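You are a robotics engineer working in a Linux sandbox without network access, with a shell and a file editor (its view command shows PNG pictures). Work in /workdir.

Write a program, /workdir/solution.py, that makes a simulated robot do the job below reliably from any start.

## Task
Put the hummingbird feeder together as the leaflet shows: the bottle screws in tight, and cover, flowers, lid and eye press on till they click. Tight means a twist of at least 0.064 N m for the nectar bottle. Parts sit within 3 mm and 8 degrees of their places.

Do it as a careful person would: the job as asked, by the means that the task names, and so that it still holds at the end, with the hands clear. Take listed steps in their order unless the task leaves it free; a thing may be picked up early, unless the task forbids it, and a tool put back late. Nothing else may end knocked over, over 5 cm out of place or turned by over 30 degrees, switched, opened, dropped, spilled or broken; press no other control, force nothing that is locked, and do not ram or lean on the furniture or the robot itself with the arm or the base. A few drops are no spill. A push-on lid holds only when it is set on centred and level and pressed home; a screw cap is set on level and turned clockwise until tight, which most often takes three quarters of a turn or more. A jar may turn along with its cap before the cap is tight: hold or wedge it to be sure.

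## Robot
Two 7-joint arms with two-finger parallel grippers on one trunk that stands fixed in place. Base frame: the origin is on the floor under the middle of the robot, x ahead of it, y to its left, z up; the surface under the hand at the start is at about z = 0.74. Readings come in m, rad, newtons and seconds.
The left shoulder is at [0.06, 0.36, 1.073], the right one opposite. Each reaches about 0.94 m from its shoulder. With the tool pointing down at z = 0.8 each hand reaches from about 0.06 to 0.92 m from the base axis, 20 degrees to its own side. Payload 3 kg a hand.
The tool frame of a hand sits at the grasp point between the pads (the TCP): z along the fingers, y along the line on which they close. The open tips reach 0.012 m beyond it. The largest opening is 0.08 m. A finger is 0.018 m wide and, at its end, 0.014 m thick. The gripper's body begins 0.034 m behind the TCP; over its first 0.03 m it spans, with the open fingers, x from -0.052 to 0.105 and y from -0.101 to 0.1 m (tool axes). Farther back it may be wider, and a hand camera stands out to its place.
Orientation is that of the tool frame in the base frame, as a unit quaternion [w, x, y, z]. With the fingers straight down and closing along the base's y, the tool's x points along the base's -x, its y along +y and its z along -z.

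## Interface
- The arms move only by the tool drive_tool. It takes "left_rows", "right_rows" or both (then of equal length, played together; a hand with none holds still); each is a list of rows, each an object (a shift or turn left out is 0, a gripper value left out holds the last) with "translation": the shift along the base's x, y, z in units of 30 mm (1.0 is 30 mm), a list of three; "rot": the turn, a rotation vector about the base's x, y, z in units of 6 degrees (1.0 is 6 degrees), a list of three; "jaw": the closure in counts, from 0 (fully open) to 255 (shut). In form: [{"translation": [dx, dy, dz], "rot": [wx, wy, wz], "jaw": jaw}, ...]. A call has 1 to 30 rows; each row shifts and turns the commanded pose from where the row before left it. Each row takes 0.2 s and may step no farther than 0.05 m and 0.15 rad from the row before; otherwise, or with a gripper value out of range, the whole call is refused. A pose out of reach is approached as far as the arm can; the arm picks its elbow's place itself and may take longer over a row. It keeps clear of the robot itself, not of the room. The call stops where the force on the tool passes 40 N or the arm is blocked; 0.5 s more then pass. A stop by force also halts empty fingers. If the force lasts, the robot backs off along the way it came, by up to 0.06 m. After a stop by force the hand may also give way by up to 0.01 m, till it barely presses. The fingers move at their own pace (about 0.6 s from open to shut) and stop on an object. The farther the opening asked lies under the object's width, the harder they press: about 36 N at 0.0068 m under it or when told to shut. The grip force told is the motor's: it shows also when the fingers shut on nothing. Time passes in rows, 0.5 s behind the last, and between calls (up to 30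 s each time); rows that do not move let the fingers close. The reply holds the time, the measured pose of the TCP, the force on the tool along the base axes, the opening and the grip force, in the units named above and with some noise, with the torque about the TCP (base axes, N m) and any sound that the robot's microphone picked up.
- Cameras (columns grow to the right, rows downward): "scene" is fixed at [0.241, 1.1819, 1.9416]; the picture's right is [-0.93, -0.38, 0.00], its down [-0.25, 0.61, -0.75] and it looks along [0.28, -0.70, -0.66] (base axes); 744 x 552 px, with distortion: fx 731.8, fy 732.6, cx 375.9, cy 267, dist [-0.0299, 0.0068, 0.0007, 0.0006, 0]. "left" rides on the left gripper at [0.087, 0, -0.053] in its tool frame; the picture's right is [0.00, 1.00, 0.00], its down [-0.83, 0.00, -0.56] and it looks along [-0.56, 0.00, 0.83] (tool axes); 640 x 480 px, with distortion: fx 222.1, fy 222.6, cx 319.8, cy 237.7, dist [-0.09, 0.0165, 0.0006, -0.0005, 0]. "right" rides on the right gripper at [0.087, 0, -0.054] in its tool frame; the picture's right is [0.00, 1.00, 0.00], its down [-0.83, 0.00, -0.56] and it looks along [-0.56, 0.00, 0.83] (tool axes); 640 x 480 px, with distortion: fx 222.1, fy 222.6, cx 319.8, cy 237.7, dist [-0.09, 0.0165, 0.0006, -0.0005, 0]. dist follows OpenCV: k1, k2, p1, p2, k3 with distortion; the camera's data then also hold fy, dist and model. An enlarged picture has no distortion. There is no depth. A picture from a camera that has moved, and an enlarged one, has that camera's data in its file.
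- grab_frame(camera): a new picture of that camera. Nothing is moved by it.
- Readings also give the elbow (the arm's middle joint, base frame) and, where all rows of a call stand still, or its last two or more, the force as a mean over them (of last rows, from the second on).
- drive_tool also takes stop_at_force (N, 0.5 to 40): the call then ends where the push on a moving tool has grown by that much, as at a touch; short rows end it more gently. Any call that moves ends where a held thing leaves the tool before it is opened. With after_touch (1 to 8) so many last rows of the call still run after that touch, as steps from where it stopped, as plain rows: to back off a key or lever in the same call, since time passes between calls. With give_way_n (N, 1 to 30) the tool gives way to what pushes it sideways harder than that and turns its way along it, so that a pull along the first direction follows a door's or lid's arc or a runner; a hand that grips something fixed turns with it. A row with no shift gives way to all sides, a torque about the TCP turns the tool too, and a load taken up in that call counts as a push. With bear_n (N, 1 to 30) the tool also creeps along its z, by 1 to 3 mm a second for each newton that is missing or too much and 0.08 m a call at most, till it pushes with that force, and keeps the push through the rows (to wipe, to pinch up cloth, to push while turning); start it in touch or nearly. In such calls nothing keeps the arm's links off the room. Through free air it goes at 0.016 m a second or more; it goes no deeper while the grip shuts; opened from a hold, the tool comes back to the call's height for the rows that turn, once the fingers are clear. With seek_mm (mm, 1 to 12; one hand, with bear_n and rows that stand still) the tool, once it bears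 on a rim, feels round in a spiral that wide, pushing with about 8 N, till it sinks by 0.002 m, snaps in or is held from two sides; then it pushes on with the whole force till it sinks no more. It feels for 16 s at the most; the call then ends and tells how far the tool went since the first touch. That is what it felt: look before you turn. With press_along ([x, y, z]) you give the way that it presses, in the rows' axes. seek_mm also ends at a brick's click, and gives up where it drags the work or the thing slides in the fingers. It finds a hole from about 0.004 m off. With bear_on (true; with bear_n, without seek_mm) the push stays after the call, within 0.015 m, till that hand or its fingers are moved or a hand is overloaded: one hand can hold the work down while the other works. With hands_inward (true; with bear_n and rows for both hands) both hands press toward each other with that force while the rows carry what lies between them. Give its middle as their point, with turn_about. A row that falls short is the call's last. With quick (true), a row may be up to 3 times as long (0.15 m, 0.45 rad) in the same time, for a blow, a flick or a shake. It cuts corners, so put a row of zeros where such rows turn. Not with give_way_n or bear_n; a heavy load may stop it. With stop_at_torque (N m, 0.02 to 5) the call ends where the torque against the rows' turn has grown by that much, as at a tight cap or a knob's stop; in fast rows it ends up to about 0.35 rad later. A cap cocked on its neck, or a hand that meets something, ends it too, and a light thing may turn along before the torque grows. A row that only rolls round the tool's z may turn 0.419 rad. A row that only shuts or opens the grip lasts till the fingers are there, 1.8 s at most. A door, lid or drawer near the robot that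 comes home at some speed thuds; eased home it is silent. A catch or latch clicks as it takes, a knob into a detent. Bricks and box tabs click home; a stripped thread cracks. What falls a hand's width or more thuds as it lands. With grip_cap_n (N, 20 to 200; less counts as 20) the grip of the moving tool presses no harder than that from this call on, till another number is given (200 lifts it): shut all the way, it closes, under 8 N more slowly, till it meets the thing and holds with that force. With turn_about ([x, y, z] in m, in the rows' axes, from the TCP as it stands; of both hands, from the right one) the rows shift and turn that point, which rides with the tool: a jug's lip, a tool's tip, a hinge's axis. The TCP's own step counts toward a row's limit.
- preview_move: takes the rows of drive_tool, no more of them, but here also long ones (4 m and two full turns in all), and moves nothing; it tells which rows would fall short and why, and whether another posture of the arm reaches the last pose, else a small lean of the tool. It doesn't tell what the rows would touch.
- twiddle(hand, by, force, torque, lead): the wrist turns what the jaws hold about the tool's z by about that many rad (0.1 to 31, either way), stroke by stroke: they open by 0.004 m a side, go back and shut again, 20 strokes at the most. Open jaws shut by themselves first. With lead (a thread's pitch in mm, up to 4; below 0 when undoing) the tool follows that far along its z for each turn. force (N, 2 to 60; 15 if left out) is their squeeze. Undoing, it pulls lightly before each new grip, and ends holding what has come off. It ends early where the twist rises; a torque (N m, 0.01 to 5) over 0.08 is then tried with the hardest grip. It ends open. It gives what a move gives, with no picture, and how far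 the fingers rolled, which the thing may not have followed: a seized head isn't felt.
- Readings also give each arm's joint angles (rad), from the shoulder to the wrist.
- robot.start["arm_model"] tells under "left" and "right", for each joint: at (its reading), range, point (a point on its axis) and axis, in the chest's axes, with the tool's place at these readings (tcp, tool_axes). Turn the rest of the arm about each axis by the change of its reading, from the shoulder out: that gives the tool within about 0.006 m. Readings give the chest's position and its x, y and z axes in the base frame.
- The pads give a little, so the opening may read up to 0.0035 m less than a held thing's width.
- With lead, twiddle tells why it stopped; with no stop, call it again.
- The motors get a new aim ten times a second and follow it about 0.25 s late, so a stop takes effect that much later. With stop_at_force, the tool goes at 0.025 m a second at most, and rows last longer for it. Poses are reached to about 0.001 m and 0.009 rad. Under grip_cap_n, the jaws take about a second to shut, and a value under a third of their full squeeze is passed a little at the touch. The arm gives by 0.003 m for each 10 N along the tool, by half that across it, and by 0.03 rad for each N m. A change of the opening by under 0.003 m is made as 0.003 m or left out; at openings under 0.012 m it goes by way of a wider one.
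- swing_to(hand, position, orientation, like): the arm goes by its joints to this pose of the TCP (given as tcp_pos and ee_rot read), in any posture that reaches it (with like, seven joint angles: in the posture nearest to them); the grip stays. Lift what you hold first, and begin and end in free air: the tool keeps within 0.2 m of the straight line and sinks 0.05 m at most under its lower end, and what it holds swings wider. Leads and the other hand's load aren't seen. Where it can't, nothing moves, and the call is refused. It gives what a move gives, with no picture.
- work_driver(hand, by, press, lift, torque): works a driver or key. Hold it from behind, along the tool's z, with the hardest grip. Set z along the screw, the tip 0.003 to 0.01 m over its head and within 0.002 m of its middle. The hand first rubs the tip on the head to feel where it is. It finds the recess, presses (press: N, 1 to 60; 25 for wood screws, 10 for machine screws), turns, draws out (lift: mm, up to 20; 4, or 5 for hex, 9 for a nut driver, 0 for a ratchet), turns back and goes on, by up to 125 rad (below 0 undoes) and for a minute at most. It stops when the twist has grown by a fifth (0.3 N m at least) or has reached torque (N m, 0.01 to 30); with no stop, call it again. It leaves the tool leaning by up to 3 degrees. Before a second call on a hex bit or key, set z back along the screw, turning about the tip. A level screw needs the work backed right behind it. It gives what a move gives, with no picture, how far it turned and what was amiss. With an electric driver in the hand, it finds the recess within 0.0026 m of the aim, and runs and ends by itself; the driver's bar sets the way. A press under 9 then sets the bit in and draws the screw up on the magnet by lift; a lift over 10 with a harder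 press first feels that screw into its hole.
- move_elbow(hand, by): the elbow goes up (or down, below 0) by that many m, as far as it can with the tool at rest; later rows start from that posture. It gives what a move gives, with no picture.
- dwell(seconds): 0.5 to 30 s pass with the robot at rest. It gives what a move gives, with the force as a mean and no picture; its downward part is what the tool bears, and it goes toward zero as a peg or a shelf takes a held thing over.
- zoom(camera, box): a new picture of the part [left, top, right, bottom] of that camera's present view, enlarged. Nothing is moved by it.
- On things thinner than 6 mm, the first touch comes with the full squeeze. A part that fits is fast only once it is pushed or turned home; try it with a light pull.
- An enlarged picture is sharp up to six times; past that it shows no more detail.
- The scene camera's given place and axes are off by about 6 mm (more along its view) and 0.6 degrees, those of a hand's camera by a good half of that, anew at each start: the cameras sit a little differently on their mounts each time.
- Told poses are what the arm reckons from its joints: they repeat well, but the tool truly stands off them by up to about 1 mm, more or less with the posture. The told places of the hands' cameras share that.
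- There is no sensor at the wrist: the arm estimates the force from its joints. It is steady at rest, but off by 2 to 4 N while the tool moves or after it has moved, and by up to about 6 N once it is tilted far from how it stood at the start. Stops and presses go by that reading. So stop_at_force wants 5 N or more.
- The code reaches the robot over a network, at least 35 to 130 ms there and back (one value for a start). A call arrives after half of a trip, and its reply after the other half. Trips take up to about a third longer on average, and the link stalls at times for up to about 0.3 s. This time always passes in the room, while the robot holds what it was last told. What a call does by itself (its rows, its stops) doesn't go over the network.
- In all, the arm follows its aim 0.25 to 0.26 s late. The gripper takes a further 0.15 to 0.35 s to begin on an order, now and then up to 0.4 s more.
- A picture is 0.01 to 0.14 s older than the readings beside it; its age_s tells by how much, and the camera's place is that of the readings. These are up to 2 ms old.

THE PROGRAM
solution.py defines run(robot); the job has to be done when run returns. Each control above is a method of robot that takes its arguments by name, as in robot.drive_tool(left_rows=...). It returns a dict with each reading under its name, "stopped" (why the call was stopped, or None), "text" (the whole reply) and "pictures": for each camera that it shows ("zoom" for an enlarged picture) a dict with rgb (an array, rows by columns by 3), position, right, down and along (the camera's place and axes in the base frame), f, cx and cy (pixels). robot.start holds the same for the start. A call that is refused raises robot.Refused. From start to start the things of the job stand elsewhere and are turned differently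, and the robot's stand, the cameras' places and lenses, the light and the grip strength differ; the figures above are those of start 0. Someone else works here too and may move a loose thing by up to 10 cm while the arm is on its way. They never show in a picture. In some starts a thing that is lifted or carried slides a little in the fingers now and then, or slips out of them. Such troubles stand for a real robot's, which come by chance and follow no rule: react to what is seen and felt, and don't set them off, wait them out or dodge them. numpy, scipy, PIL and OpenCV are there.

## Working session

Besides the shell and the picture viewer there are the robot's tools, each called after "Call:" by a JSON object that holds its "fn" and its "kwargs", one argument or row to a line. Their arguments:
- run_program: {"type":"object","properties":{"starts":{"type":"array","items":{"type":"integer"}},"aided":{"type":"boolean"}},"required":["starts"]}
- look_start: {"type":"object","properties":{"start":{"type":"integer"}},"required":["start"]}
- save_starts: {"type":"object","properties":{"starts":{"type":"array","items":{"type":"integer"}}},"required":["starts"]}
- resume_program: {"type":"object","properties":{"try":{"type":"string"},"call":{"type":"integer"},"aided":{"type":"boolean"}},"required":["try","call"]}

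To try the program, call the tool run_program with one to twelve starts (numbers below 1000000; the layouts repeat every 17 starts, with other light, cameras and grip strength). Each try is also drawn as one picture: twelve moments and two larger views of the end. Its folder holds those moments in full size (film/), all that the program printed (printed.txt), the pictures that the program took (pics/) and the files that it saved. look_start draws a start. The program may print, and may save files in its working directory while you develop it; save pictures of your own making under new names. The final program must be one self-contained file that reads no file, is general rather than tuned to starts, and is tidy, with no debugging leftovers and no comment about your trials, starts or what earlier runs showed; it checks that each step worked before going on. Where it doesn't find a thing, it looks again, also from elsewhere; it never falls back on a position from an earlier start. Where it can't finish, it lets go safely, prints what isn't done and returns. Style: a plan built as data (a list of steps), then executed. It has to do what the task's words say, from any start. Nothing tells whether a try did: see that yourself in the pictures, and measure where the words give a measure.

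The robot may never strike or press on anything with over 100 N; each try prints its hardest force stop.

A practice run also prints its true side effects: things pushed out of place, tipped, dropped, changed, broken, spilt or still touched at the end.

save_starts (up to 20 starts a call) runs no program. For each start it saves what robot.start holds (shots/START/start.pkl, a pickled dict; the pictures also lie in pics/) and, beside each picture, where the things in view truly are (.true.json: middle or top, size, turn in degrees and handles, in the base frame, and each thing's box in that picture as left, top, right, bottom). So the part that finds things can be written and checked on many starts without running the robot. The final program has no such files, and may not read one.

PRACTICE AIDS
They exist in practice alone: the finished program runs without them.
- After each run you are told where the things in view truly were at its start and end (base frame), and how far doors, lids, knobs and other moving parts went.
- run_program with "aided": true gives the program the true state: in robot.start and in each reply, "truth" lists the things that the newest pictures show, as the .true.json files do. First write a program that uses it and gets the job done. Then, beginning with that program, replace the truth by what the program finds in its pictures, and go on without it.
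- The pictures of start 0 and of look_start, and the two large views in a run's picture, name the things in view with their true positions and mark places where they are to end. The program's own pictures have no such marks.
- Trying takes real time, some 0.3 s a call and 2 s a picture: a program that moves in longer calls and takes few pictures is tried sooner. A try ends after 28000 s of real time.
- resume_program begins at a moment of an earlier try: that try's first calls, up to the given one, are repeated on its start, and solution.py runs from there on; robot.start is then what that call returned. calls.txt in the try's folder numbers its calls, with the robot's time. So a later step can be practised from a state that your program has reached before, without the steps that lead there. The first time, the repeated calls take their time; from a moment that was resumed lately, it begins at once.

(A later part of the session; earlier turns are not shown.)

```bash
cd /workdir/dev; cat p3_view.py p4_find.py
```

```text
# ---------------------------------------------------------------- pictures

CONTRAST = 4.0  # of an edge that is as likely real as not, in per cent for each pixel


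def hand_blocks(gap):
    """The hand in its tool frame, as maps from the unit cube to each of its blocks."""
    def block(x, y, z, lean=0.0):
        size = np.diag([x[1] - x[0], y[1] - y[0], z[1] - z[0]]).astype(float)
        size[1, 2] = lean
        return frame(size * MM, np.array([x[0], y[0], z[0]]) * MM)

    half = gap / MM / 2
    finger = [block((-9, 9), (half, half + 14), (-7.5, 12)),
              block((-10, 10), (half + 16, half + 27), (-25, -7.5), lean=-10.5),
              block((-10.5, 10.5), (half + 10, half + 27), (-34, -25))]
    body = [block((-21, 21), (-102, 102), (-60, -34)), block((-29, 29), (-102, 102), (-112, -60)),
            block((-52, -29), (-17, 17), (-79, -41)), block((74, 110), (-15, 15), (-81, -46))]
    return np.array(finger + [np.diag([1.0, -1, 1, 1]) @ b for b in finger] + body)


def behind_blocks(points, eye, blocks):
    into = inverse(blocks)
    start, ray = apply(into, points), apply(into, eye[None]) - apply(into, points)
    ray[np.abs(ray) < 1e-9] = 1e-9
    a, b = (0.02 - start) / ray, (0.98 - start) / ray
    enter, leave = np.minimum(a, b).max(-1), np.maximum(a, b).min(-1)
    return ((enter < leave) & (leave > 0) & (enter < 1)).any(0)


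class View:
    """A picture with the pose of its camera; `blocks` are the parts of the hand that it may show."""

    def __init__(self, picture, pose, blocks=None):
        self.rgb, self.pose, self.blocks = picture["rgb"], pose, blocks
        self.focal = np.array([picture["f"], picture.get("fy", picture["f"])])
        self.centre = np.array([picture["cx"], picture["cy"]]) - 0.5
        self.dist = np.asarray(picture.get("dist", np.zeros(5)), float)
        self.size = np.array(self.rgb.shape[1::-1])
        self.eye = pose[:3, 3]
        self.cache = {}

    def project(self, points):
        local = (points - self.eye) @ self.pose[:3, :3]
        plane = local[..., :2] / np.maximum(local[..., 2:], 1e-4)
        if self.dist.any():
            square = np.minimum(dot(plane, plane), 6.0)[..., None]
            plane = plane * (1 + self.dist[0] * square + self.dist[1] * square ** 2)
        return plane * self.focal + self.centre

    def shows(self, points, border=3):
        pixels = self.project(points)
        inside = ((pixels > border) & (pixels < self.size - 1 - border)).all(-1)
        if self.blocks is not None and inside.any():
            inside[inside] = ~behind_blocks(points[inside], self.eye, self.blocks)
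        return inside

    def free_of(self, things):
        """A mask of the pixels that show neither the hand nor one of the things."""
        mask = np.ones(self.rgb.shape[:2], np.float32)
        corners = apply(self.blocks, grid(*[(0.0, 1.0)] * 3))
        for points in [*corners, *(thing.points for thing in things)]:
            ahead = points[(points - self.eye) @ self.pose[:3, 2] > 0.01]
            if len(ahead):
                cv2.fillConvexPoly(mask, cv2.convexHull(self.project(ahead).astype(np.int32)), 0)
        return cv2.erode(mask, np.ones((9, 9)))

    def scale(self, point):
        """Pixels per metre at a point."""
        return self.focal[0] / max((point - self.eye) @ self.pose[:3, 2], 1e-3)

    def smooth(self, blur):
        if blur not in self.cache:
            self.cache[blur] = cv2.GaussianBlur(self.rgb.astype(np.float32), (0, 0), blur)
        return self.cache[blur]

    def faintest(self):
        """The contrast at which an edge stands out from the grain of this picture."""
        if "faintest" not in self.cache:
            tones = 100 * self.smooth(0.9)[::4] / (self.rgb.mean((0, 1)) + 40)
            self.cache["faintest"] = np.clip(4.5 * np.median(norm(np.diff(tones, axis=1))), 1.6, CONTRAST)
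        return self.cache["faintest"]

    def tint(self):
        """How much redder than green each pixel is, which sets the clear bottle off from the table."""
        if "tint" not in self.cache:
            tones = np.log(self.smooth(2.0) + 8)
            self.cache["tint"] = tones[..., 0] - tones[..., 1]
        return self.cache["tint"]

    def edges(self, reach):
        """Edge strength times (cos, sin) of twice the edge's direction, spread over `reach` pixels."""
        key = ("edges", max(1, round(reach)))
        if key not in self.cache:
            tones = 100 * np.log(self.smooth(1.2) + 40)
            gx, gy = (cv2.Sobel(tones, cv2.CV_32F, *order) / 8 for order in ((1, 0), (0, 1)))
            power = dot(gx, gx) + dot(gy, gy)
            field_ = np.stack([dot(gx, gx) - dot(gy, gy), 2 * dot(gx, gy)], -1) / (power + 3.0 ** 2)[..., None]
            self.cache[key] = cv2.GaussianBlur(field_, (0, 0), key[1]) * np.hypot(1, key[1] / 2)
        return self.cache[key]


def sample(image, pixels):
    pixels = pixels.astype(np.float32)
    return cv2.remap(image, pixels[..., 0], pixels[..., 1], cv2.INTER_LINEAR, borderMode=cv2.BORDER_REPLICATE)


def trace(shape, pose, view, most, others=()):
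    """The visible outline: indices, points, pixels, unit normals in the picture and weights."""
    index, silhouette = shape.outline(spot(inverse(pose), view.eye), most)
    points = apply(pose, shape.points[index])
    seen = view.shows(points)
    seen[seen] = unhidden(points[seen], view.eye, others)
    index, points = index[seen], points[seen]
    pixels = view.project(points)
    along = unit(view.project(points + 1e-4 * shape.tangents[index] @ pose[:3, :3].T) - pixels)
    return index, points, pixels, along[:, ::-1] * [-1, 1], np.where(silhouette[seen], 1.0, 0.5)


def find_edges(view, pixels, normals, reach, faint):
    """Along each normal, the offset of the best edge within `reach` pixels and how sure it is."""
    steps = np.arange(-np.ceil(reach) - 2, np.ceil(reach) + 2.1, 0.5)
    colours = sample(view.smooth(0.9), pixels[:, None] + steps[:, None] * normals[:, None])
    tones = 100 * colours / (colours.mean(1, keepdims=True) + 40)
    slope, steps = norm(tones[:, 2:] - tones[:, :-2]), steps[2:-2]
    before, here, after = slope[:, :-2], slope[:, 1:-1], slope[:, 2:]
    contrast = view.faintest() if faint else CONTRAST
    sure = np.where((here >= before) & (here > after), here ** 2 / (here ** 2 + contrast ** 2), 0)
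    best = (sure * np.exp(-0.5 * (steps / reach) ** 2)).argmax(1)
    before, here, after, sure = (a[np.arange(len(best)), best] for a in (before, here, after, sure))
    return steps[best] + 0.25 * (before - after) / np.minimum(before - 2 * here + after, -1e-6), sure


@dataclass
class Match:
    """A shape fitted to pictures.

    `support` is the share of its outline that lies on edges, `surplus` by how many points that is more than half.
    """
    pose: np.ndarray
    support: float = 0.0
    surplus: float = 0.0


def refine(shape, pose, views, slack, reaches=(1.5, 1.0, 0.6, 0.4, 0.3), axes=EYE3, others=(), most=320):
    """Pull a shape's outline onto the edges of the views.

    `slack` is how far it may shift (mm) along and turn (degrees) about the `axes`; `reaches` is how
    far, in mm, edges are looked for in each round.
    """
    stiff = np.diag(1 / (np.array(slack, float) * np.repeat([MM, DEG], 3)) ** 2)
    first, moved = pose, np.zeros(6)
    pivot = spot(first, shape.middle)
    for reach in reaches:
        rows, misses, weights, widths = [], [], [], []
        for view in views:
            _, points, pixels, normals, weight = trace(shape, pose, view, most, others)
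            if len(points) < 6:
                continue
            width = max(reach * MM * view.scale(points.mean(0)), 2.0)
            miss, sure = find_edges(view, pixels, normals, width, shape.clear)
            pull = np.stack([dot(view.project(points + 1e-4 * axis) - pixels, normals) for axis in EYE3], 1) / 1e-4
            arm = points - spot(pose, shape.middle)
            rows.append(np.hstack([pull @ axes, np.cross(arm, pull) @ axes]))
            misses.append(miss), weights.append(weight * sure), widths.append(np.full(len(miss), width / 3))
        if not rows:
            return Match(first)
        rows, misses, weights, widths = map(np.concatenate, (rows, misses, weights, widths))
        step = np.zeros(6)
        for narrowing in (2.0, 1.4, 1.0, 1.0):
            trust = 0.3 * weights / ((widths * narrowing) ** 2 + (misses - rows @ step) ** 2)
            step = np.linalg.solve((rows.T * trust) @ rows + stiff, (rows.T * trust) @ misses - stiff @ moved)
        moved = moved + step
        spin = turn(axes @ moved[3:])
        pose = frame(spin @ first[:3, :3], spin @ (first[:3, 3] - pivot) + pivot + axes @ moved[:3])
    hits = total = 0
    for view in views:
        _, points, pixels, normals, weight = trace(shape, pose, view, most, others)
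        if len(points) >= 6:
            width = max(0.3 * MM * view.scale(points.mean(0)), 1.3)
            miss, sure = find_edges(view, pixels, normals, width, shape.clear)
            hits += weight @ (sure * np.exp(-0.5 * (miss / width) ** 4))
            total += weight.sum()
    return Match(pose, hits / max(total, 20), hits - total / 2)


def scan(shape, poses, shifts, views, grain, others=(), keep=4, cluttered=False):
    """The best few of the given poses, each moved by the shift that lays its outline best on edges.

    A clear thing has a faint outline, so its tint counts too or, in `cluttered` places, its reflections.
    """
    found = []
    for pose in poses:
        score, total = np.zeros(len(shifts)), 0.0
        for view in views:
            _, points, pixels, normals, weight = trace(shape, pose, view, 130, others)
            if len(points) < 6:
                continue
            reach, moved = grain * view.scale(points[0]), view.project(points + shifts[:, None])
            doubled = np.stack([normals[:, 0] ** 2 - normals[:, 1] ** 2, 2 * normals[:, 0] * normals[:, 1]], 1)
            merit = np.minimum(dot(sample(view.edges(reach / 2), moved), doubled), 1)
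            middle = spot(pose, shape.middle)
            if shape.clear and cluttered:
                inside = (moved + view.project(middle + shifts[:, None])) / 2
                merit += 2 * np.minimum(norm(sample(view.edges(reach), inside)), 1)
            elif shape.clear:
                out = normals * reach * np.sign(dot(normals, pixels - view.project(middle)))[:, None]
                merit += np.clip((sample(view.tint(), moved - out) - sample(view.tint(), moved + out)) / 0.06, -1, 1)
            score += (merit * ((moved > 0) & (moved < view.size)).all(-1)) @ weight
            total += weight.sum()
        for _ in range(-(-keep // len(poses))):
            best = score.argmax()
            found.append((score[best] / (total + 8), shifted(pose, shifts[best])))
            score[norm(shifts - shifts[best]) < 1.5 * grain] = -np.inf
    return [pose for _, pose in sorted(found, key=lambda pair: -pair[0])[:keep]]


# ---------------------------------------------------------------- finding things

LIKELY, SURE = 0.45, 0.55  # shares of a thing's outline that have to lie on edges of the picture


@dataclass(eq=False)
class Thing:
    kind: Kind
    pose: np.ndarray
    support: float = 0.0

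    @property
    def middle(self):
        return spot(self.pose, self.kind.shape.middle)

    @property
    def tilt(self):
        return angle_between(self.pose[:3, 2], UP)

    @property
    def points(self):
        return apply(self.pose, self.kind.shape.points)


class Relief:
    """The height of the things over each spot of the table, and the room that points have over it."""

    CELL = 1.5 * MM
    CORNER = np.array([0.39, -0.75])
    SIZE = np.array([560, 1000])
    MARGINS = np.array([0, 1.5, 3, 4.5, 6, 9, 12, 18, 27]) * MM

    def __init__(self, things):
        self.heights = np.zeros(self.SIZE, np.float32)
        self.grown = {}
        for thing in things:
            skin = apply(thing.pose, thing.kind.shape.skin)
            np.maximum.at(self.heights, self.cells(skin), skin[:, 2].astype(np.float32))
        self.heights = cv2.morphologyEx(self.heights, cv2.MORPH_CLOSE, np.ones((2, 2)))

    def cells(self, points):
        index = np.clip(((points[..., :2] - self.CORNER) / self.CELL).astype(int), 0, self.SIZE - 1)
        return index[..., 0], index[..., 1]

    def height(self, points, margin=0.0):
        """The height of the highest thing within the margin of each point; 0 over the bare table."""
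        cells = round(margin / self.CELL)
        if cells not in self.grown:
            disc = cv2.getStructuringElement(cv2.MORPH_ELLIPSE, (2 * cells + 1,) * 2)
            self.grown[cells] = cv2.dilate(self.heights, disc)
        return self.grown[cells][self.cells(points)]

    def room(self, points, most):
        """The distance, up to `most`, that each set of points (along the last axis but one) keeps from the things."""
        room = np.full(points.shape[:-1], most)
        close = np.nonzero(points[..., 2] < self.height(points, most) + most)
        for margin in self.MARGINS[self.MARGINS < most - 1e-6][::-1]:
            room[close] = margin
            still = points[close][:, 2] < self.height(points[close], margin) + margin
            close = tuple(index[still] for index in close)
        room[close] = -MM
        return room.min(-1)


def resting(shape, rotation, place):
    """The pose with this rotation that has its middle over `place` and its lowest point at that height."""
    pose = frame(rotation, place - rotation @ shape.middle * [1, 1, 0])
    return shifted(pose, -UP * (shape.points @ rotation[2]).min())


def rest_poses(kind, place):
    """The ways in which a thing can lie at a place, close enough to each other for a fit to begin."""
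    step = min(15, 6 * MM / kind.shape.radius / DEG)
    for tilt, spin in kind.rests:
        span = kind.period if tilt % 180 == 0 else 360
        for angle in np.linspace(0, span, max(1, round(span / step)), endpoint=False):
            yield resting(kind.shape, about(UP, angle * DEG) @ about((0, 1, 0), tilt * DEG) @ about(UP, spin * DEG),
                          place)


def spun(pose, period, step):
    """The pose turned about its own axis in steps through a period (degrees), half of it to either side."""
    count = period // (2 * step)
    return pose @ frame(about(UP, np.arange(-count, count + 1) * step * DEG))


def turned_like(pose, other, period):
    """The pose turned about its own axis by the multiple of `period` degrees (0: any turn) nearest to the other."""
    angle = heading(pose[:3, :3].T @ other[:3, 0])
    return pose @ frame(about(UP, angle - wrap(angle, period * DEG) if period else angle))


def best_views(views, shape, place, most=3):
    """Of each viewpoint the picture that shows most of a thing, best first."""
    ring = place + min(shape.radius, 0.06) * level(np.arange(8) * np.pi / 4)
    worth = {view: view.shows(ring).mean() ** 3 * view.focal[0] / norm(view.eye - place) ** 2 for view in views}
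    chosen = []
    for view in sorted(views, key=worth.get, reverse=True):
        if worth[view] >= 0.15 * max(worth.values()) and all(norm(view.eye - v.eye) > 0.02 for v in chosen):
            chosen.append(view)
    return chosen[:most]


def miscoloured(thing, views, others):
    """Whether a thing is not as red as it should be, or a flower's yellow centre is not where it should be."""
    votes, colour = [], thing.kind.colour
    for view in views if colour in ("white", "gold", "red") else ():
        skin = apply(thing.pose, thing.kind.shape.skin[::len(thing.kind.shape.skin) // 400])
        seen = view.shows(skin) & unhidden(skin, view.eye, others)
        if seen.mean() < 0.4:
            continue
        pixels = view.project(thing.middle + 0.85 * (skin[seen] - thing.middle))
        red, warm = -np.diff(np.log(sample(view.smooth(0.9), pixels[None])[0] + 8)).T
        facing = dot(unit(view.eye - thing.middle), thing.pose[:3, 2]) if thing.kind is FLOWER else -1
        if colour == "red":
            votes.append(np.percentile(red, 85) < 0.4)
        elif np.percentile(red, 30) > 0.7:
            votes.append(True)
        elif colour == "white" and abs(facing) > 0.4 and seen.mean() > 0.9:
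            votes.append((np.percentile(warm, 97) - np.percentile(warm, 20) > 0.35) != (facing > 0))
    return bool(votes) and all(votes)


def right_way_up(valve, views, others):
    """The float valve as it was fitted or with its ends swapped, which only its chamfer may tell apart."""
    _, low, high, _ = VALVE.grips[0]
    swapped = Thing(VALVE, valve.pose @ frame(about((1, 0, 0), np.pi), UP * (low + high) * MM))
    ray = valve.middle - views[0].eye
    swapped.pose = shifted(swapped.pose, ray / ray[2] * (valve.points[:, 2].min() - swapped.points[:, 2].min()))
    kept, other = (refine(VALVE.shape, thing.pose, views, (2, 2, 1, 3, 3, 3), (1, 0.6, 0.4, 0.3), others=others)
                   for thing in (valve, swapped))
    if other.surplus > kept.surplus + 2 and other.support > LIKELY:
        return Thing(VALVE, other.pose, valve.support + max(other.support - kept.support, 0))
    return valve


def search_steps(shape, spread):
    """How finely to search for a shape: the grain, the shifts along one axis and the reaches of its fit."""
    grain = np.clip(shape.radius / 14, 1.2 * MM, 5 * MM)
    return (grain, np.linspace(-spread, spread, 2 * round(spread / grain) + 1),
            [max(grain / MM * share, 0.3) for share in (1.3, 0.9, 0.6, 0.35, 0.2)])


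def locate(kind, poses, views, spread, others=(), rise=0.0, lean=0.5, sag=1.0):
    """Fit a thing that lies within `spread` of one of the poses, or up to `rise` above it.

    The middle one of the poses is the likeliest. The thing may also lean by about `lean` degrees and
    stand about `sag` mm higher or lower.
    """
    shape, fits = kind.shape, []
    grain, steps, reaches = search_steps(shape, spread)
    shifts = grid(steps, steps, np.arange(0, rise + 1e-6, 1.5 * grain))
    for pose in [poses[len(poses) // 2], *scan(shape, poses, shifts, views, grain, others, keep=6)]:
        match = refine(shape, pose, views, (5, 5, sag, lean, lean, 10), reaches, others=others)
        here, expected = spot(match.pose, shape.middle), spot(pose, shape.middle)
        afloat = abs(here[2] - expected[2]) - 0.01 * norm(views[0].eye - here) - rise
        fits.append(Thing(kind, match.pose, match.support - 0.1 * max(afloat / MM, 0)))
        if miscoloured(fits[-1], views, others):
            fits[-1].support /= 2
    best = max(fits, key=lambda fit: fit.support)
    if best.support < 0.3 or miscoloured(best, views, others):
        return best
    if 20 * DEG < best.tilt < 170 * DEG:
        spins, slack, reaches = np.arange(0, 72 if kind is FLOWER else 1, 12), (2, 2, sag, 3, 3, 3), reaches[1:]
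    else:
        spins, slack, reaches = [-8, -4, 4, 8] * bool(kind.period), (2, 2, sag / 3, lean / 3, lean / 3, 2), reaches[3:]
    for pose in [best.pose @ frame(about(UP, spin * DEG)) for spin in spins]:
        match = refine(shape, pose, views, slack, reaches, others=others)
        if match.support > best.support + 0.01:
            best = Thing(kind, match.pose, match.support)
    return right_way_up(best, views, others) if kind is VALVE else best


class Overview:
    """Wide pictures of the table laid on one grid, to tell where its edges are and where things may be."""

    CELL = 2.5 * MM
    XS, YS = np.arange(0.42, 1.02, CELL), np.arange(-0.72, 0.72, CELL)

    def __init__(self, views):
        self.views = views
        tone, seen = self.blend(lambda view, pixels, free: np.log(sample(view.smooth(0.9), pixels)[..., 1] + 8), 0)
        tone = np.ma.masked_where(seen < 0.5, tone)
        rise = np.ma.median((np.roll(tone, -2, 0) - np.roll(tone, 2, 0))[:, np.abs(self.YS) < 0.35], 1)
        near = self.XS[np.where(self.XS < 0.65, rise.filled(0), 0)[2:].argmax() + 2]
        rows = (self.XS > near + 0.02) & (self.XS < near + 0.3)
        rise = np.ma.median((np.roll(tone, -2, 1) - np.roll(tone, 2, 1))[rows], 0).filled(0)
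        sides = []
        for sign in (-1, 1):
            step = np.where((sign * self.YS > 0.3) & (sign * self.YS < 0.66), -sign * rise, 0)
            sides.append(self.YS[step.argmax()] if step.max() > 0.25 else sign * 0.64)
        self.low, self.high = np.array([near, sides[0]]), np.array([self.XS[-1], sides[1]])

    def inset(self, points):
        """How far points lie inside the table's edges."""
        return np.minimum(points[..., :2] - self.low, self.high - points[..., :2]).min(-1)

    def points(self, height):
        return grid(self.XS, self.YS, [TABLE + height]).reshape(len(self.XS), len(self.YS), 3)

    def blend(self, cue, height, masked=()):
        points = self.points(height)
        total, count = np.zeros(points.shape[:2]), np.full(points.shape[:2], 1e-3)
        for view in self.views:
            pixels = view.project(points)
            inside = ((pixels > 0) & (pixels < view.size - 1)).all(-1)
            total += cue(view, pixels, inside) * inside * sample(view.free_of(masked), pixels)
            count += inside * sample(view.free_of(()), pixels)
        return total / count, count

    def likely_places(self, kind, known, relief):
        """Places whose colour stands out as this kind of thing would, best first."""
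        size = 0.4 * min(kind.shape.radius, 0.075) / self.CELL
        points = self.points(0.016)
        inset = self.inset(points)
        covered = cv2.erode((relief.height(points) > 0).astype(np.uint8), np.ones((5, 5)))

        def cue(view, pixels, inside):
            if kind.colour == "clear":
                return norm(sample(view.edges(2), pixels)) * (inset > 0.012)
            tones = sample(view.smooth(0.9), pixels) + 8
            bare = inside & (inset > 0.01)
            r, g, b = np.moveaxis(tones / np.median(tones[bare] if bare.any() else tones[0], axis=0), -1, 0)
            red, warm = (r - g) / (r + g), (g - b) / (g + b)
            if kind.colour == "white":
                grey = bare * (red < 0.03) * (warm < 0.03) * 1.0
                around = cv2.GaussianBlur(g * grey, (0, 0), 3 * size) / (cv2.GaussianBlur(grey, (0, 0), 3 * size) + 1e-6)
                bright = np.clip(np.log(g / (around + 0.01)), 0, 0.4) * (red < 0.1) * (inset > 0)
                return np.maximum(bright, 0.4 * grey * covered)
            return (inset > -0.01) * np.clip({"red": (red - 0.14) / 0.08, "gold": (warm - 0.16) / 0.1,
                                              "wood": (np.minimum(warm, red + 0.03) - 0.03) / 0.04 * (warm < 0.2)
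                                              }[kind.colour], 0, 1)

        masked = [thing for thing in known if thing.kind in (LEAFLET, BOTTLE) or kind is BOTTLE and thing.kind.grips]
        likeness = self.blend(cue, 0.016, masked)[0]
        score = cv2.GaussianBlur(likeness, (0, 0), size) - 0.6 * cv2.GaussianBlur(likeness, (0, 0), 2 * size)
        peaks = (score >= cv2.dilate(score, np.ones((2 * round(size) + 1,) * 2))) & (score > 0.01) & (inset > -0.01)
        return points[peaks][np.argsort(-score[peaks])]


def clash(thing, others):
    """Whether a thing would take up room that another one has, or be behind the leaflet."""
    shape = thing.kind.shape
    for leaflet in (other for other in others if other.kind is LEAFLET):
        x, y, z = apply(inverse(leaflet.pose), thing.points).T
        if ((x > z * np.tan(LEAFLET_LEAN) + 8 * MM) & (np.abs(y) < 0.2)).any():
            return True
    inner = shape.middle + 0.7 * (shape.skin[::len(shape.skin) // 300] - shape.middle)
    return any(other.kind.shape.holds(apply(inverse(other.pose) @ thing.pose, inner)).mean() > 0.08
               for other in others if norm(other.middle - thing.middle) < shape.radius + other.kind.shape.radius)


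def screens(things, place):
    """The (shape, pose) of the things that may hide something at this place."""
    return [(thing.kind.shape, thing.pose) for thing in things
            if thing.kind is not LEAFLET and norm(thing.middle - place) < thing.kind.shape.radius + 0.1]


def find_leaflet(views):
    shifts = grid(np.arange(-0.12, 0.121, 0.008), np.arange(-0.056, 0.057, 0.008), [0])
    matches = [refine(LEAFLET.shape, pose, views, (15, 15, 1, 0.2, 0.2, 5), (10, 7, 4, 2, 1))
               for y in np.arange(-0.4, 0.41, 0.1)
               for pose in scan(LEAFLET.shape, frame(about(UP, np.arange(-24, 25, 4) * DEG), (0.98, y, TABLE)),
                                shifts, views, 8 * MM, keep=1)]
    best = max(matches, key=lambda match: match.support)
    return Thing(LEAFLET, best.pose, best.support)


def best_fits(fits, counts):
    """The best fits that lie apart from each other, of each kind no more than its count."""
    chosen = []
    for fit in sorted(fits, key=lambda fit: -fit.support):
        if sum(other.kind is fit.kind for other in chosen) < counts[fit.kind] and all(
                norm(other.middle - fit.middle) > fit.kind.shape.radius for other in chosen):
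            chosen.append(fit)
    return chosen


def footing(things):
    """The relief of those things on which another one can come to lie."""
    return Relief([thing for thing in things if thing.kind not in (BOTTLE, LEAFLET)])


def fit_resting(kind, place, views, known):
    """The best fit of a thing that rests at about this place."""
    spread = (0.8 if kind.shape.clear else 0.45) * kind.shape.radius + 0.5 * (place[2] - TABLE)
    return locate(kind, list(rest_poses(kind, place)), best_views(views, kind.shape, place), spread,
                  screens(known, place), sag=0.3)


def fit_propped(kind, place, views, known):
    """The best fit of a thing that others prop up at about this place, so that it leans by up to 40 degrees."""
    rise = (place[2] - TABLE) / 2
    shape, fits, views, others = kind.shape, [], best_views(views, kind.shape, place), screens(known, place)
    grain, steps, reaches = search_steps(shape, shape.radius + rise)
    poses = [resting(shape, about(UP, heading(axis)) @ about((0, 1, 0), angle_between(axis, UP)), place - rise * UP)
             for axis in ball(1, 300 if shape.radius > 0.04 else 150)
             if any(abs(angle_between(axis, UP) / DEG - tilt) < 40 for tilt, _ in kind.rests)]
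    depths, loose = np.arange(-0.04, 0.025, grain)[:, None], (5, 5, 5, 10, 10, 10)
    for pose in scan(shape, poses, grid(steps, steps, [0]), views[:1], grain, (), 24 if shape.clear else 8, True):
        pose = refine(shape, pose, views[:1], loose, reaches[:3]).pose
        ray = unit(spot(pose, shape.middle) - views[0].eye)
        for start in scan(shape, [pose], depths * ray, views, grain, others, 1 + 2 * shape.clear, True):
            fits.append(refine(shape, start, views, loose, reaches, others=others))
    pose = max(fits, key=lambda match: match.support).pose
    fit = locate(kind, spun(pose, kind.period, 9), views, grain, others, lean=3, sag=2)
    ground = footing(known)
    rests = (fit.points[:, 2] - np.maximum(ground.height(fit.points, 3 * MM), TABLE)).min() < 4 * MM
    touches = ground.room(fit.points, 4.5 * MM) < 4.5 * MM
    fit.support *= (0.95 if touches else 0.85) * (rests and fit.points[:, 2].min() > TABLE - 4 * MM)
    return fit


def gather(kinds, overview, views, known, least, guesses=()):
    """The things of these kinds, all of one colour, that are not among the known ones.

    They are the best fits with the `least` support or more, of those on the table and the guesses.
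    """
    def plausible(fit):
        return fit.support > least and overview.inset(fit.middle) > -0.005 and not clash(fit, known)

    def beyond_doubt(fit):
        return fit.support > {"white": 0.72, "red": 0.68}.get(fit.kind.colour, SURE) + 0.1 * (fit in guesses)

    missing = {kind: kind.count - sum(thing.kind is kind for thing in known) for kind in kinds}
    kinds, count = [kind for kind in kinds if missing[kind]], sum(missing.values())
    if not count:
        return []
    ground, fits, doubtful = footing(known), [guess for guess in guesses if guess.support > least], 0
    places = [np.array([*place[:2], max(ground.height(place), TABLE)])
              for place in overview.likely_places(kinds[0], known, ground)
              if all(norm((thing.middle - place)[:2]) > 0.012 for thing in known if thing.kind in kinds)]
    for place in places[:10 + 2 * count]:
        if sum(map(beyond_doubt, best_fits(fits, missing))) == count:
            break
        here = list(filter(plausible, (fit_resting(kind, place, views, known) for kind in kinds)))
        if kinds[0].grips and doubtful < 6 and not any(map(beyond_doubt, here)):
            here += filter(plausible, (fit_propped(kind, place, views, known) for kind in kinds))
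            doubtful += 1
        fits += here
    for view in views:
        view.cache.clear()
    return best_fits(fits, missing)
```

Call:
{"fn": "run_program", "kwargs": {
  "starts": [70,71,72,74,77,79]
}}

```text
start 70: the program ran to its end; ended at 698 s after 464 calls; force stops 0; side effects: none; picture: runs/032_start70/film.png
truly, at the start (base frame, m): feeder basin middle [0.74, -0.01, 0.754], turned -90.0 degrees; float valve middle [0.618, 0.049, 0.751], turned -102.0 degrees; feeder cover middle [0.83, 0.191, 0.757], turned -83.0 degrees; feeder flower middle [0.704, 0.158, 0.752], turned 93.0 degrees; feeder flower middle [0.552, -0.259, 0.752], turned -56.0 degrees; feeder flower middle [0.569, -0.356, 0.752], turned -100.0 degrees; feeder flower middle [0.898, -0.065, 0.752], turned -48.0 degrees; feeder flower middle [0.916, -0.207, 0.752], turned -75.0 degrees; nectar bottle middle [0.553, -0.164, 0.766], turned -101.0 degrees; bottle lid middle [0.674, 0.354, 0.751], turned 24.0 degrees; hanging eye middle [0.583, -0.019, 0.747], turned 47.0 degrees; parts board middle [0.67, -0.255, 0.751], turned -90.0 degrees
truly, at the end (base frame, m): feeder basin middle [0.586, 0.166, 0.754], turned -119.0 degrees; float valve middle [0.587, 0.166, 0.755], turned -129.0 degrees; feeder cover middle [0.586, 0.166, 0.777], turned -47.0 degrees; feeder flower middle [0.625, 0.184, 0.775], turned -29.0 degrees; feeder flower middle [0.581, 0.209, 0.775], turned 115.0 degrees; feeder flower middle [0.544, 0.174, 0.775], turned -100.0 degrees; feeder flower middle [0.616, 0.135, 0.775], turned -101.0 degrees; feeder flower middle [0.566, 0.128, 0.775], turned -27.0 degrees; nectar bottle middle [0.586, 0.166, 0.836], turned -118.0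 degrees; bottle lid middle [0.586, 0.166, 0.898], turned 23.0 degrees; hanging eye middle [0.586, 0.166, 0.925], turned -158.0 degrees; parts board middle [0.67, -0.255, 0.751], turned -90.0 degrees; parts board middle [0.82, -0.225, 0.751], turned -90.0 degrees
MB 380 real 945 cpu 136 sim 698.4

start 71: the program ran to its end; ended at 691 s after 490 calls; force stops 0; side effects: none; picture: runs/032_start71/film.png
truly, at the start (base frame, m): feeder basin middle [0.772, 0.007, 0.754], turned -66.0 degrees; float valve middle [0.646, 0.228, 0.751], turned -15.0 degrees; feeder cover middle [0.799, 0.26, 0.757], turned 134.0 degrees; feeder flower middle [0.592, -0.3, 0.752], turned -144.0 degrees; feeder flower middle [0.56, -0.1, 0.752], turned 129.0 degrees; feeder flower middle [0.757, -0.416, 0.752], turned 38.0 degrees; feeder flower middle [0.559, -0.018, 0.752], turned 155.0 degrees; feeder flower middle [0.635, -0.163, 0.752], turned 179.0 degrees; nectar bottle middle [0.909, -0.24, 0.766], turned 65.0 degrees; bottle lid middle [0.579, 0.106, 0.751], turned -142.0 degrees; hanging eye middle [0.596, -0.226, 0.747], turned 98.0 degrees; parts board middle [0.693, -0.279, 0.751], turned -93.0 degrees; parts board middle [0.82, -0.225, 0.751], turned -90.0 degrees
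truly, at the end (base frame, m): feeder basin middle [0.684, -0.035, 0.754], turned -134.0 degrees; float valve middle [0.683, -0.035, 0.755], turned -76.0 degrees; feeder cover middle [0.684, -0.035, 0.777], turned 83.0 degrees; feeder flower middle [0.655, -0.067, 0.775], turned 174.0 degrees; feeder flower middle [0.69, 0.007, 0.775], turned 101.0 degrees; feeder flower middle [0.705, -0.073, 0.775], turned -44.0 degrees; feeder flower middle [0.726, -0.027, 0.775], turned 27.0 degrees; feeder flower middle [0.645, -0.017, 0.775], turned 101.0 degrees; nectar bottle middle [0.684, -0.035, 0.836], turned -115.0 degrees; bottle lid middle [0.684, -0.035, 0.898], turned -158.0 degrees; hanging eye middle [0.684, -0.035, 0.925], turned 156.0 degrees; parts board middle [0.693, -0.279, 0.751], turned -93.0 degrees; parts board middle [0.82, -0.225, 0.751], turned -90.0 degrees
MB 380 real 950 cpu 146 sim 691.0

start 72: the program ran to its end; ended at 693 s after 484 calls; force stops 0; side effects: none; picture: runs/032_start72/film.png
truly, at the start (base frame, m): feeder basin middle [0.699, 0.156, 0.754], turned -94.0 degrees; float valve middle [0.614, 0.415, 0.751], turned 0.0 degrees; feeder cover middle [0.768, 0.411, 0.757], turned 99.0 degrees; feeder flower middle [0.637, 0.025, 0.752], turned 7.0 degrees; feeder flower middle [0.584, -0.212, 0.752], turned -128.0 degrees; feeder flower middle [0.824, 0.042, 0.752], turned -161.0 degrees; feeder flower middle [0.57, -0.097, 0.752], turned 90.0 degrees; feeder flower middle [0.825, -0.235, 0.752], turned -44.0 degrees; nectar bottle middle [0.876, 0.14, 0.766], turned 97.0 degrees; bottle lid middle [0.558, 0.285, 0.751], turned 91.0 degrees; hanging eye middle [0.542, -0.033, 0.747], turned 28.0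 degrees; parts board middle [0.67, -0.105, 0.751], turned -90.0 degrees; parts board middle [0.82, -0.075, 0.751], turned -90.0 degrees
truly, at the end (base frame, m): feeder basin middle [0.588, 0.145, 0.754], turned -160.0 degrees; float valve middle [0.587, 0.145, 0.755], turned -91.0 degrees; feeder cover middle [0.588, 0.145, 0.777], turned 57.0 degrees; feeder flower middle [0.629, 0.134, 0.775], turned -69.0 degrees; feeder flower middle [0.547, 0.13, 0.775], turned -140.0 degrees; feeder flower middle [0.56, 0.178, 0.775], turned -69.0 degrees; feeder flower middle [0.611, 0.181, 0.775], turned 75.0 degrees; feeder flower middle [0.59, 0.102, 0.775], turned -140.0 degrees; nectar bottle middle [0.588, 0.145, 0.836], turned -131.0 degrees; bottle lid middle [0.588, 0.145, 0.898], turned 49.0 degrees; hanging eye middle [0.588, 0.145, 0.925], turned 60.0 degrees
MB 363 real 888 cpu 131 sim 693.3

start 74: the program ran to its end; ended at 644 s after 456 calls; force stops 0; side effects: none; picture: runs/032_start74/film.png
truly, at the start (base frame, m): feeder basin middle [0.825, 0.103, 0.754], turned 94.0 degrees; float valve middle [0.549, 0.096, 0.751], turned -175.0 degrees; feeder cover middle [0.844, 0.309, 0.757], turned -178.0 degrees; feeder flower middle [0.631, 0.035, 0.752], turned -147.0 degrees; feeder flower middle [0.68, -0.005, 0.752], turned -5.0 degrees; feeder flower middle [0.578, -0.13, 0.752], turned 106.0 degrees; feeder flower middle [0.591, 0.098, 0.752], turned 170.0 degrees; feeder flower middle [0.646, -0.291, 0.752], turned -21.0 degrees; nectar bottle middle [0.817, -0.27, 0.766], turned -5.0 degrees; bottle lid middle [0.716, 0.359, 0.751], turned 120.0 degrees; hanging eye middle [0.6, -0.025, 0.747], turned 131.0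 degrees; parts board middle [0.67, -0.155, 0.751], turned -90.0 degrees; parts board middle [0.82, -0.125, 0.751], turned -90.0 degrees
truly, at the end (base frame, m): feeder basin middle [0.593, 0.222, 0.754], turned -85.0 degrees; float valve middle [0.593, 0.223, 0.755], turned 141.0 degrees; feeder cover middle [0.593, 0.222, 0.777], turned -157.0 degrees; feeder flower middle [0.635, 0.212, 0.775], turned -139.0 degrees; feeder flower middle [0.616, 0.259, 0.775], turned -67.0 degrees; feeder flower middle [0.565, 0.255, 0.775], turned 149.0 degrees; feeder flower middle [0.597, 0.179, 0.775], turned 149.0 degrees; feeder flower middle [0.554, 0.206, 0.775], turned 5.0 degrees; nectar bottle middle [0.593, 0.222, 0.836], turned -122.0 degrees; bottle lid middle [0.593, 0.222, 0.898], turned 105.0 degrees; hanging eye middle [0.593, 0.222, 0.925], turned -157.0 degrees
MB 368 real 898 cpu 140 sim 643.8

start 77: the program ran to its end; ended at 813 s after 569 calls; force stops 0; side effects: none; picture: runs/032_start77/film.png
truly, at the start (base frame, m): feeder basin middle [0.833, 0.069, 0.754], turned 163.0 degrees; float valve middle [0.667, 0.04, 0.751], turned 99.0 degrees; feeder cover middle [0.846, 0.3, 0.757], turned 144.0 degrees; feeder flower middle [0.553, -0.103, 0.752], turned -27.0 degrees; feeder flower middle [0.638, 0.229, 0.752], turned -114.0 degrees; feeder flower middle [0.569, 0.116, 0.752], turned 148.0 degrees; feeder flower middle [0.755, -0.254, 0.752], turned 44.0 degrees; feeder flower middle [0.652, 0.115, 0.752], turned -106.0 degrees; nectar bottle middle [0.563, -0.003, 0.766], turned 12.0 degrees; bottle lid middle [0.666, 0.296, 0.751], turned -96.0 degrees; hanging eye middle [0.572, -0.231, 0.747], turned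 42.0 degrees; parts board middle [0.67, -0.155, 0.751], turned -90.0 degrees; parts board middle [0.82, -0.125, 0.751], turned -90.0 degrees
truly, at the end (base frame, m): feeder basin middle [0.726, 0.426, 0.754], turned 34.0 degrees; float valve middle [0.725, 0.426, 0.755], turned 26.0 degrees; feeder cover middle [0.726, 0.426, 0.777], turned 178.0 degrees; feeder flower middle [0.683, 0.428, 0.775], turned 53.0 degrees; feeder flower middle [0.76, 0.4, 0.775], turned -92.0 degrees; feeder flower middle [0.714, 0.468, 0.775], turned 123.0 degrees; feeder flower middle [0.711, 0.386, 0.775], turned 52.0 degrees; feeder flower middle [0.762, 0.45, 0.775], turned -164.0 degrees; nectar bottle middle [0.726, 0.426, 0.836], turned 52.0 degrees; bottle lid middle [0.726, 0.426, 0.898], turned -87.0 degrees; hanging eye middle [0.726, 0.426, 0.925], turned -13.0 degrees
[429] setback: the flower slipped out of the fingers
MB 366 real 1070 cpu 168 sim 812.6

start 79: the program ran to its end; ended at 977 s after 643 calls; force stops 0; side effects: none; picture: runs/032_start79/film.png
truly, at the start (base frame, m): feeder basin middle [0.772, 0.008, 0.754], turned 24.0 degrees; float valve middle [0.575, -0.156, 0.751], turned 57.0 degrees; feeder cover middle [0.79, 0.222, 0.757], turned 13.0 degrees; feeder flower middle [0.55, -0.246, 0.752], turned 153.0 degrees; feeder flower middle [0.571, 0.047, 0.752], turned -51.0 degrees; feeder flower middle [0.762, -0.282, 0.752], turned -152.0 degrees; feeder flower middle [0.669, -0.422, 0.752], turned 52.0 degrees; feeder flower middle [0.877, -0.331, 0.752], turned -94.0 degrees; nectar bottle middle [0.911, -0.215, 0.766], turned -96.0 degrees; bottle lid middle [0.586, 0.198, 0.751], turned -125.0 degrees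; hanging eye middle [0.812, -0.362, 0.747], turned 106.0 degrees; parts board middle [0.677, -0.244, 0.751], turned -101.0 degrees; parts board middle [0.82, -0.225, 0.751], turned -90.0 degrees
truly, at the end (base frame, m): feeder basin middle [0.67, -0.034, 0.754], turned -53.0 degrees; float valve middle [0.67, -0.034, 0.755], turned 26.0 degrees; feeder cover middle [0.67, -0.034, 0.777], turned -53.0 degrees; feeder flower middle [0.669, 0.009, 0.775], turned -179.0 degrees; feeder flower middle [0.711, -0.02, 0.775], turned -106.0 degrees; feeder flower middle [0.696, -0.068, 0.775], turned -178.0 degrees; feeder flower middle [0.629, -0.022, 0.775], turned 36.0 degrees; feeder flower middle [0.646, -0.069, 0.775], turned -34.0 degrees; nectar bottle middle [0.67, -0.034, 0.836], turned 20.0 degrees; bottle lid middle [0.67, -0.034, 0.898], turned -160.0 degrees; hanging eye middle [0.67, -0.034, 0.925], turned 0.0 degrees; parts board middle [0.677, -0.244, 0.751], turned -101.0 degrees; parts board middle [0.82, -0.225, 0.751], turned -90.0 degrees
[562] setback: the bottle slipped out of the fingers
[837] setback: the hanging eye slipped out of the fingers
MB 408 real 1260 cpu 267 sim 976.7
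```

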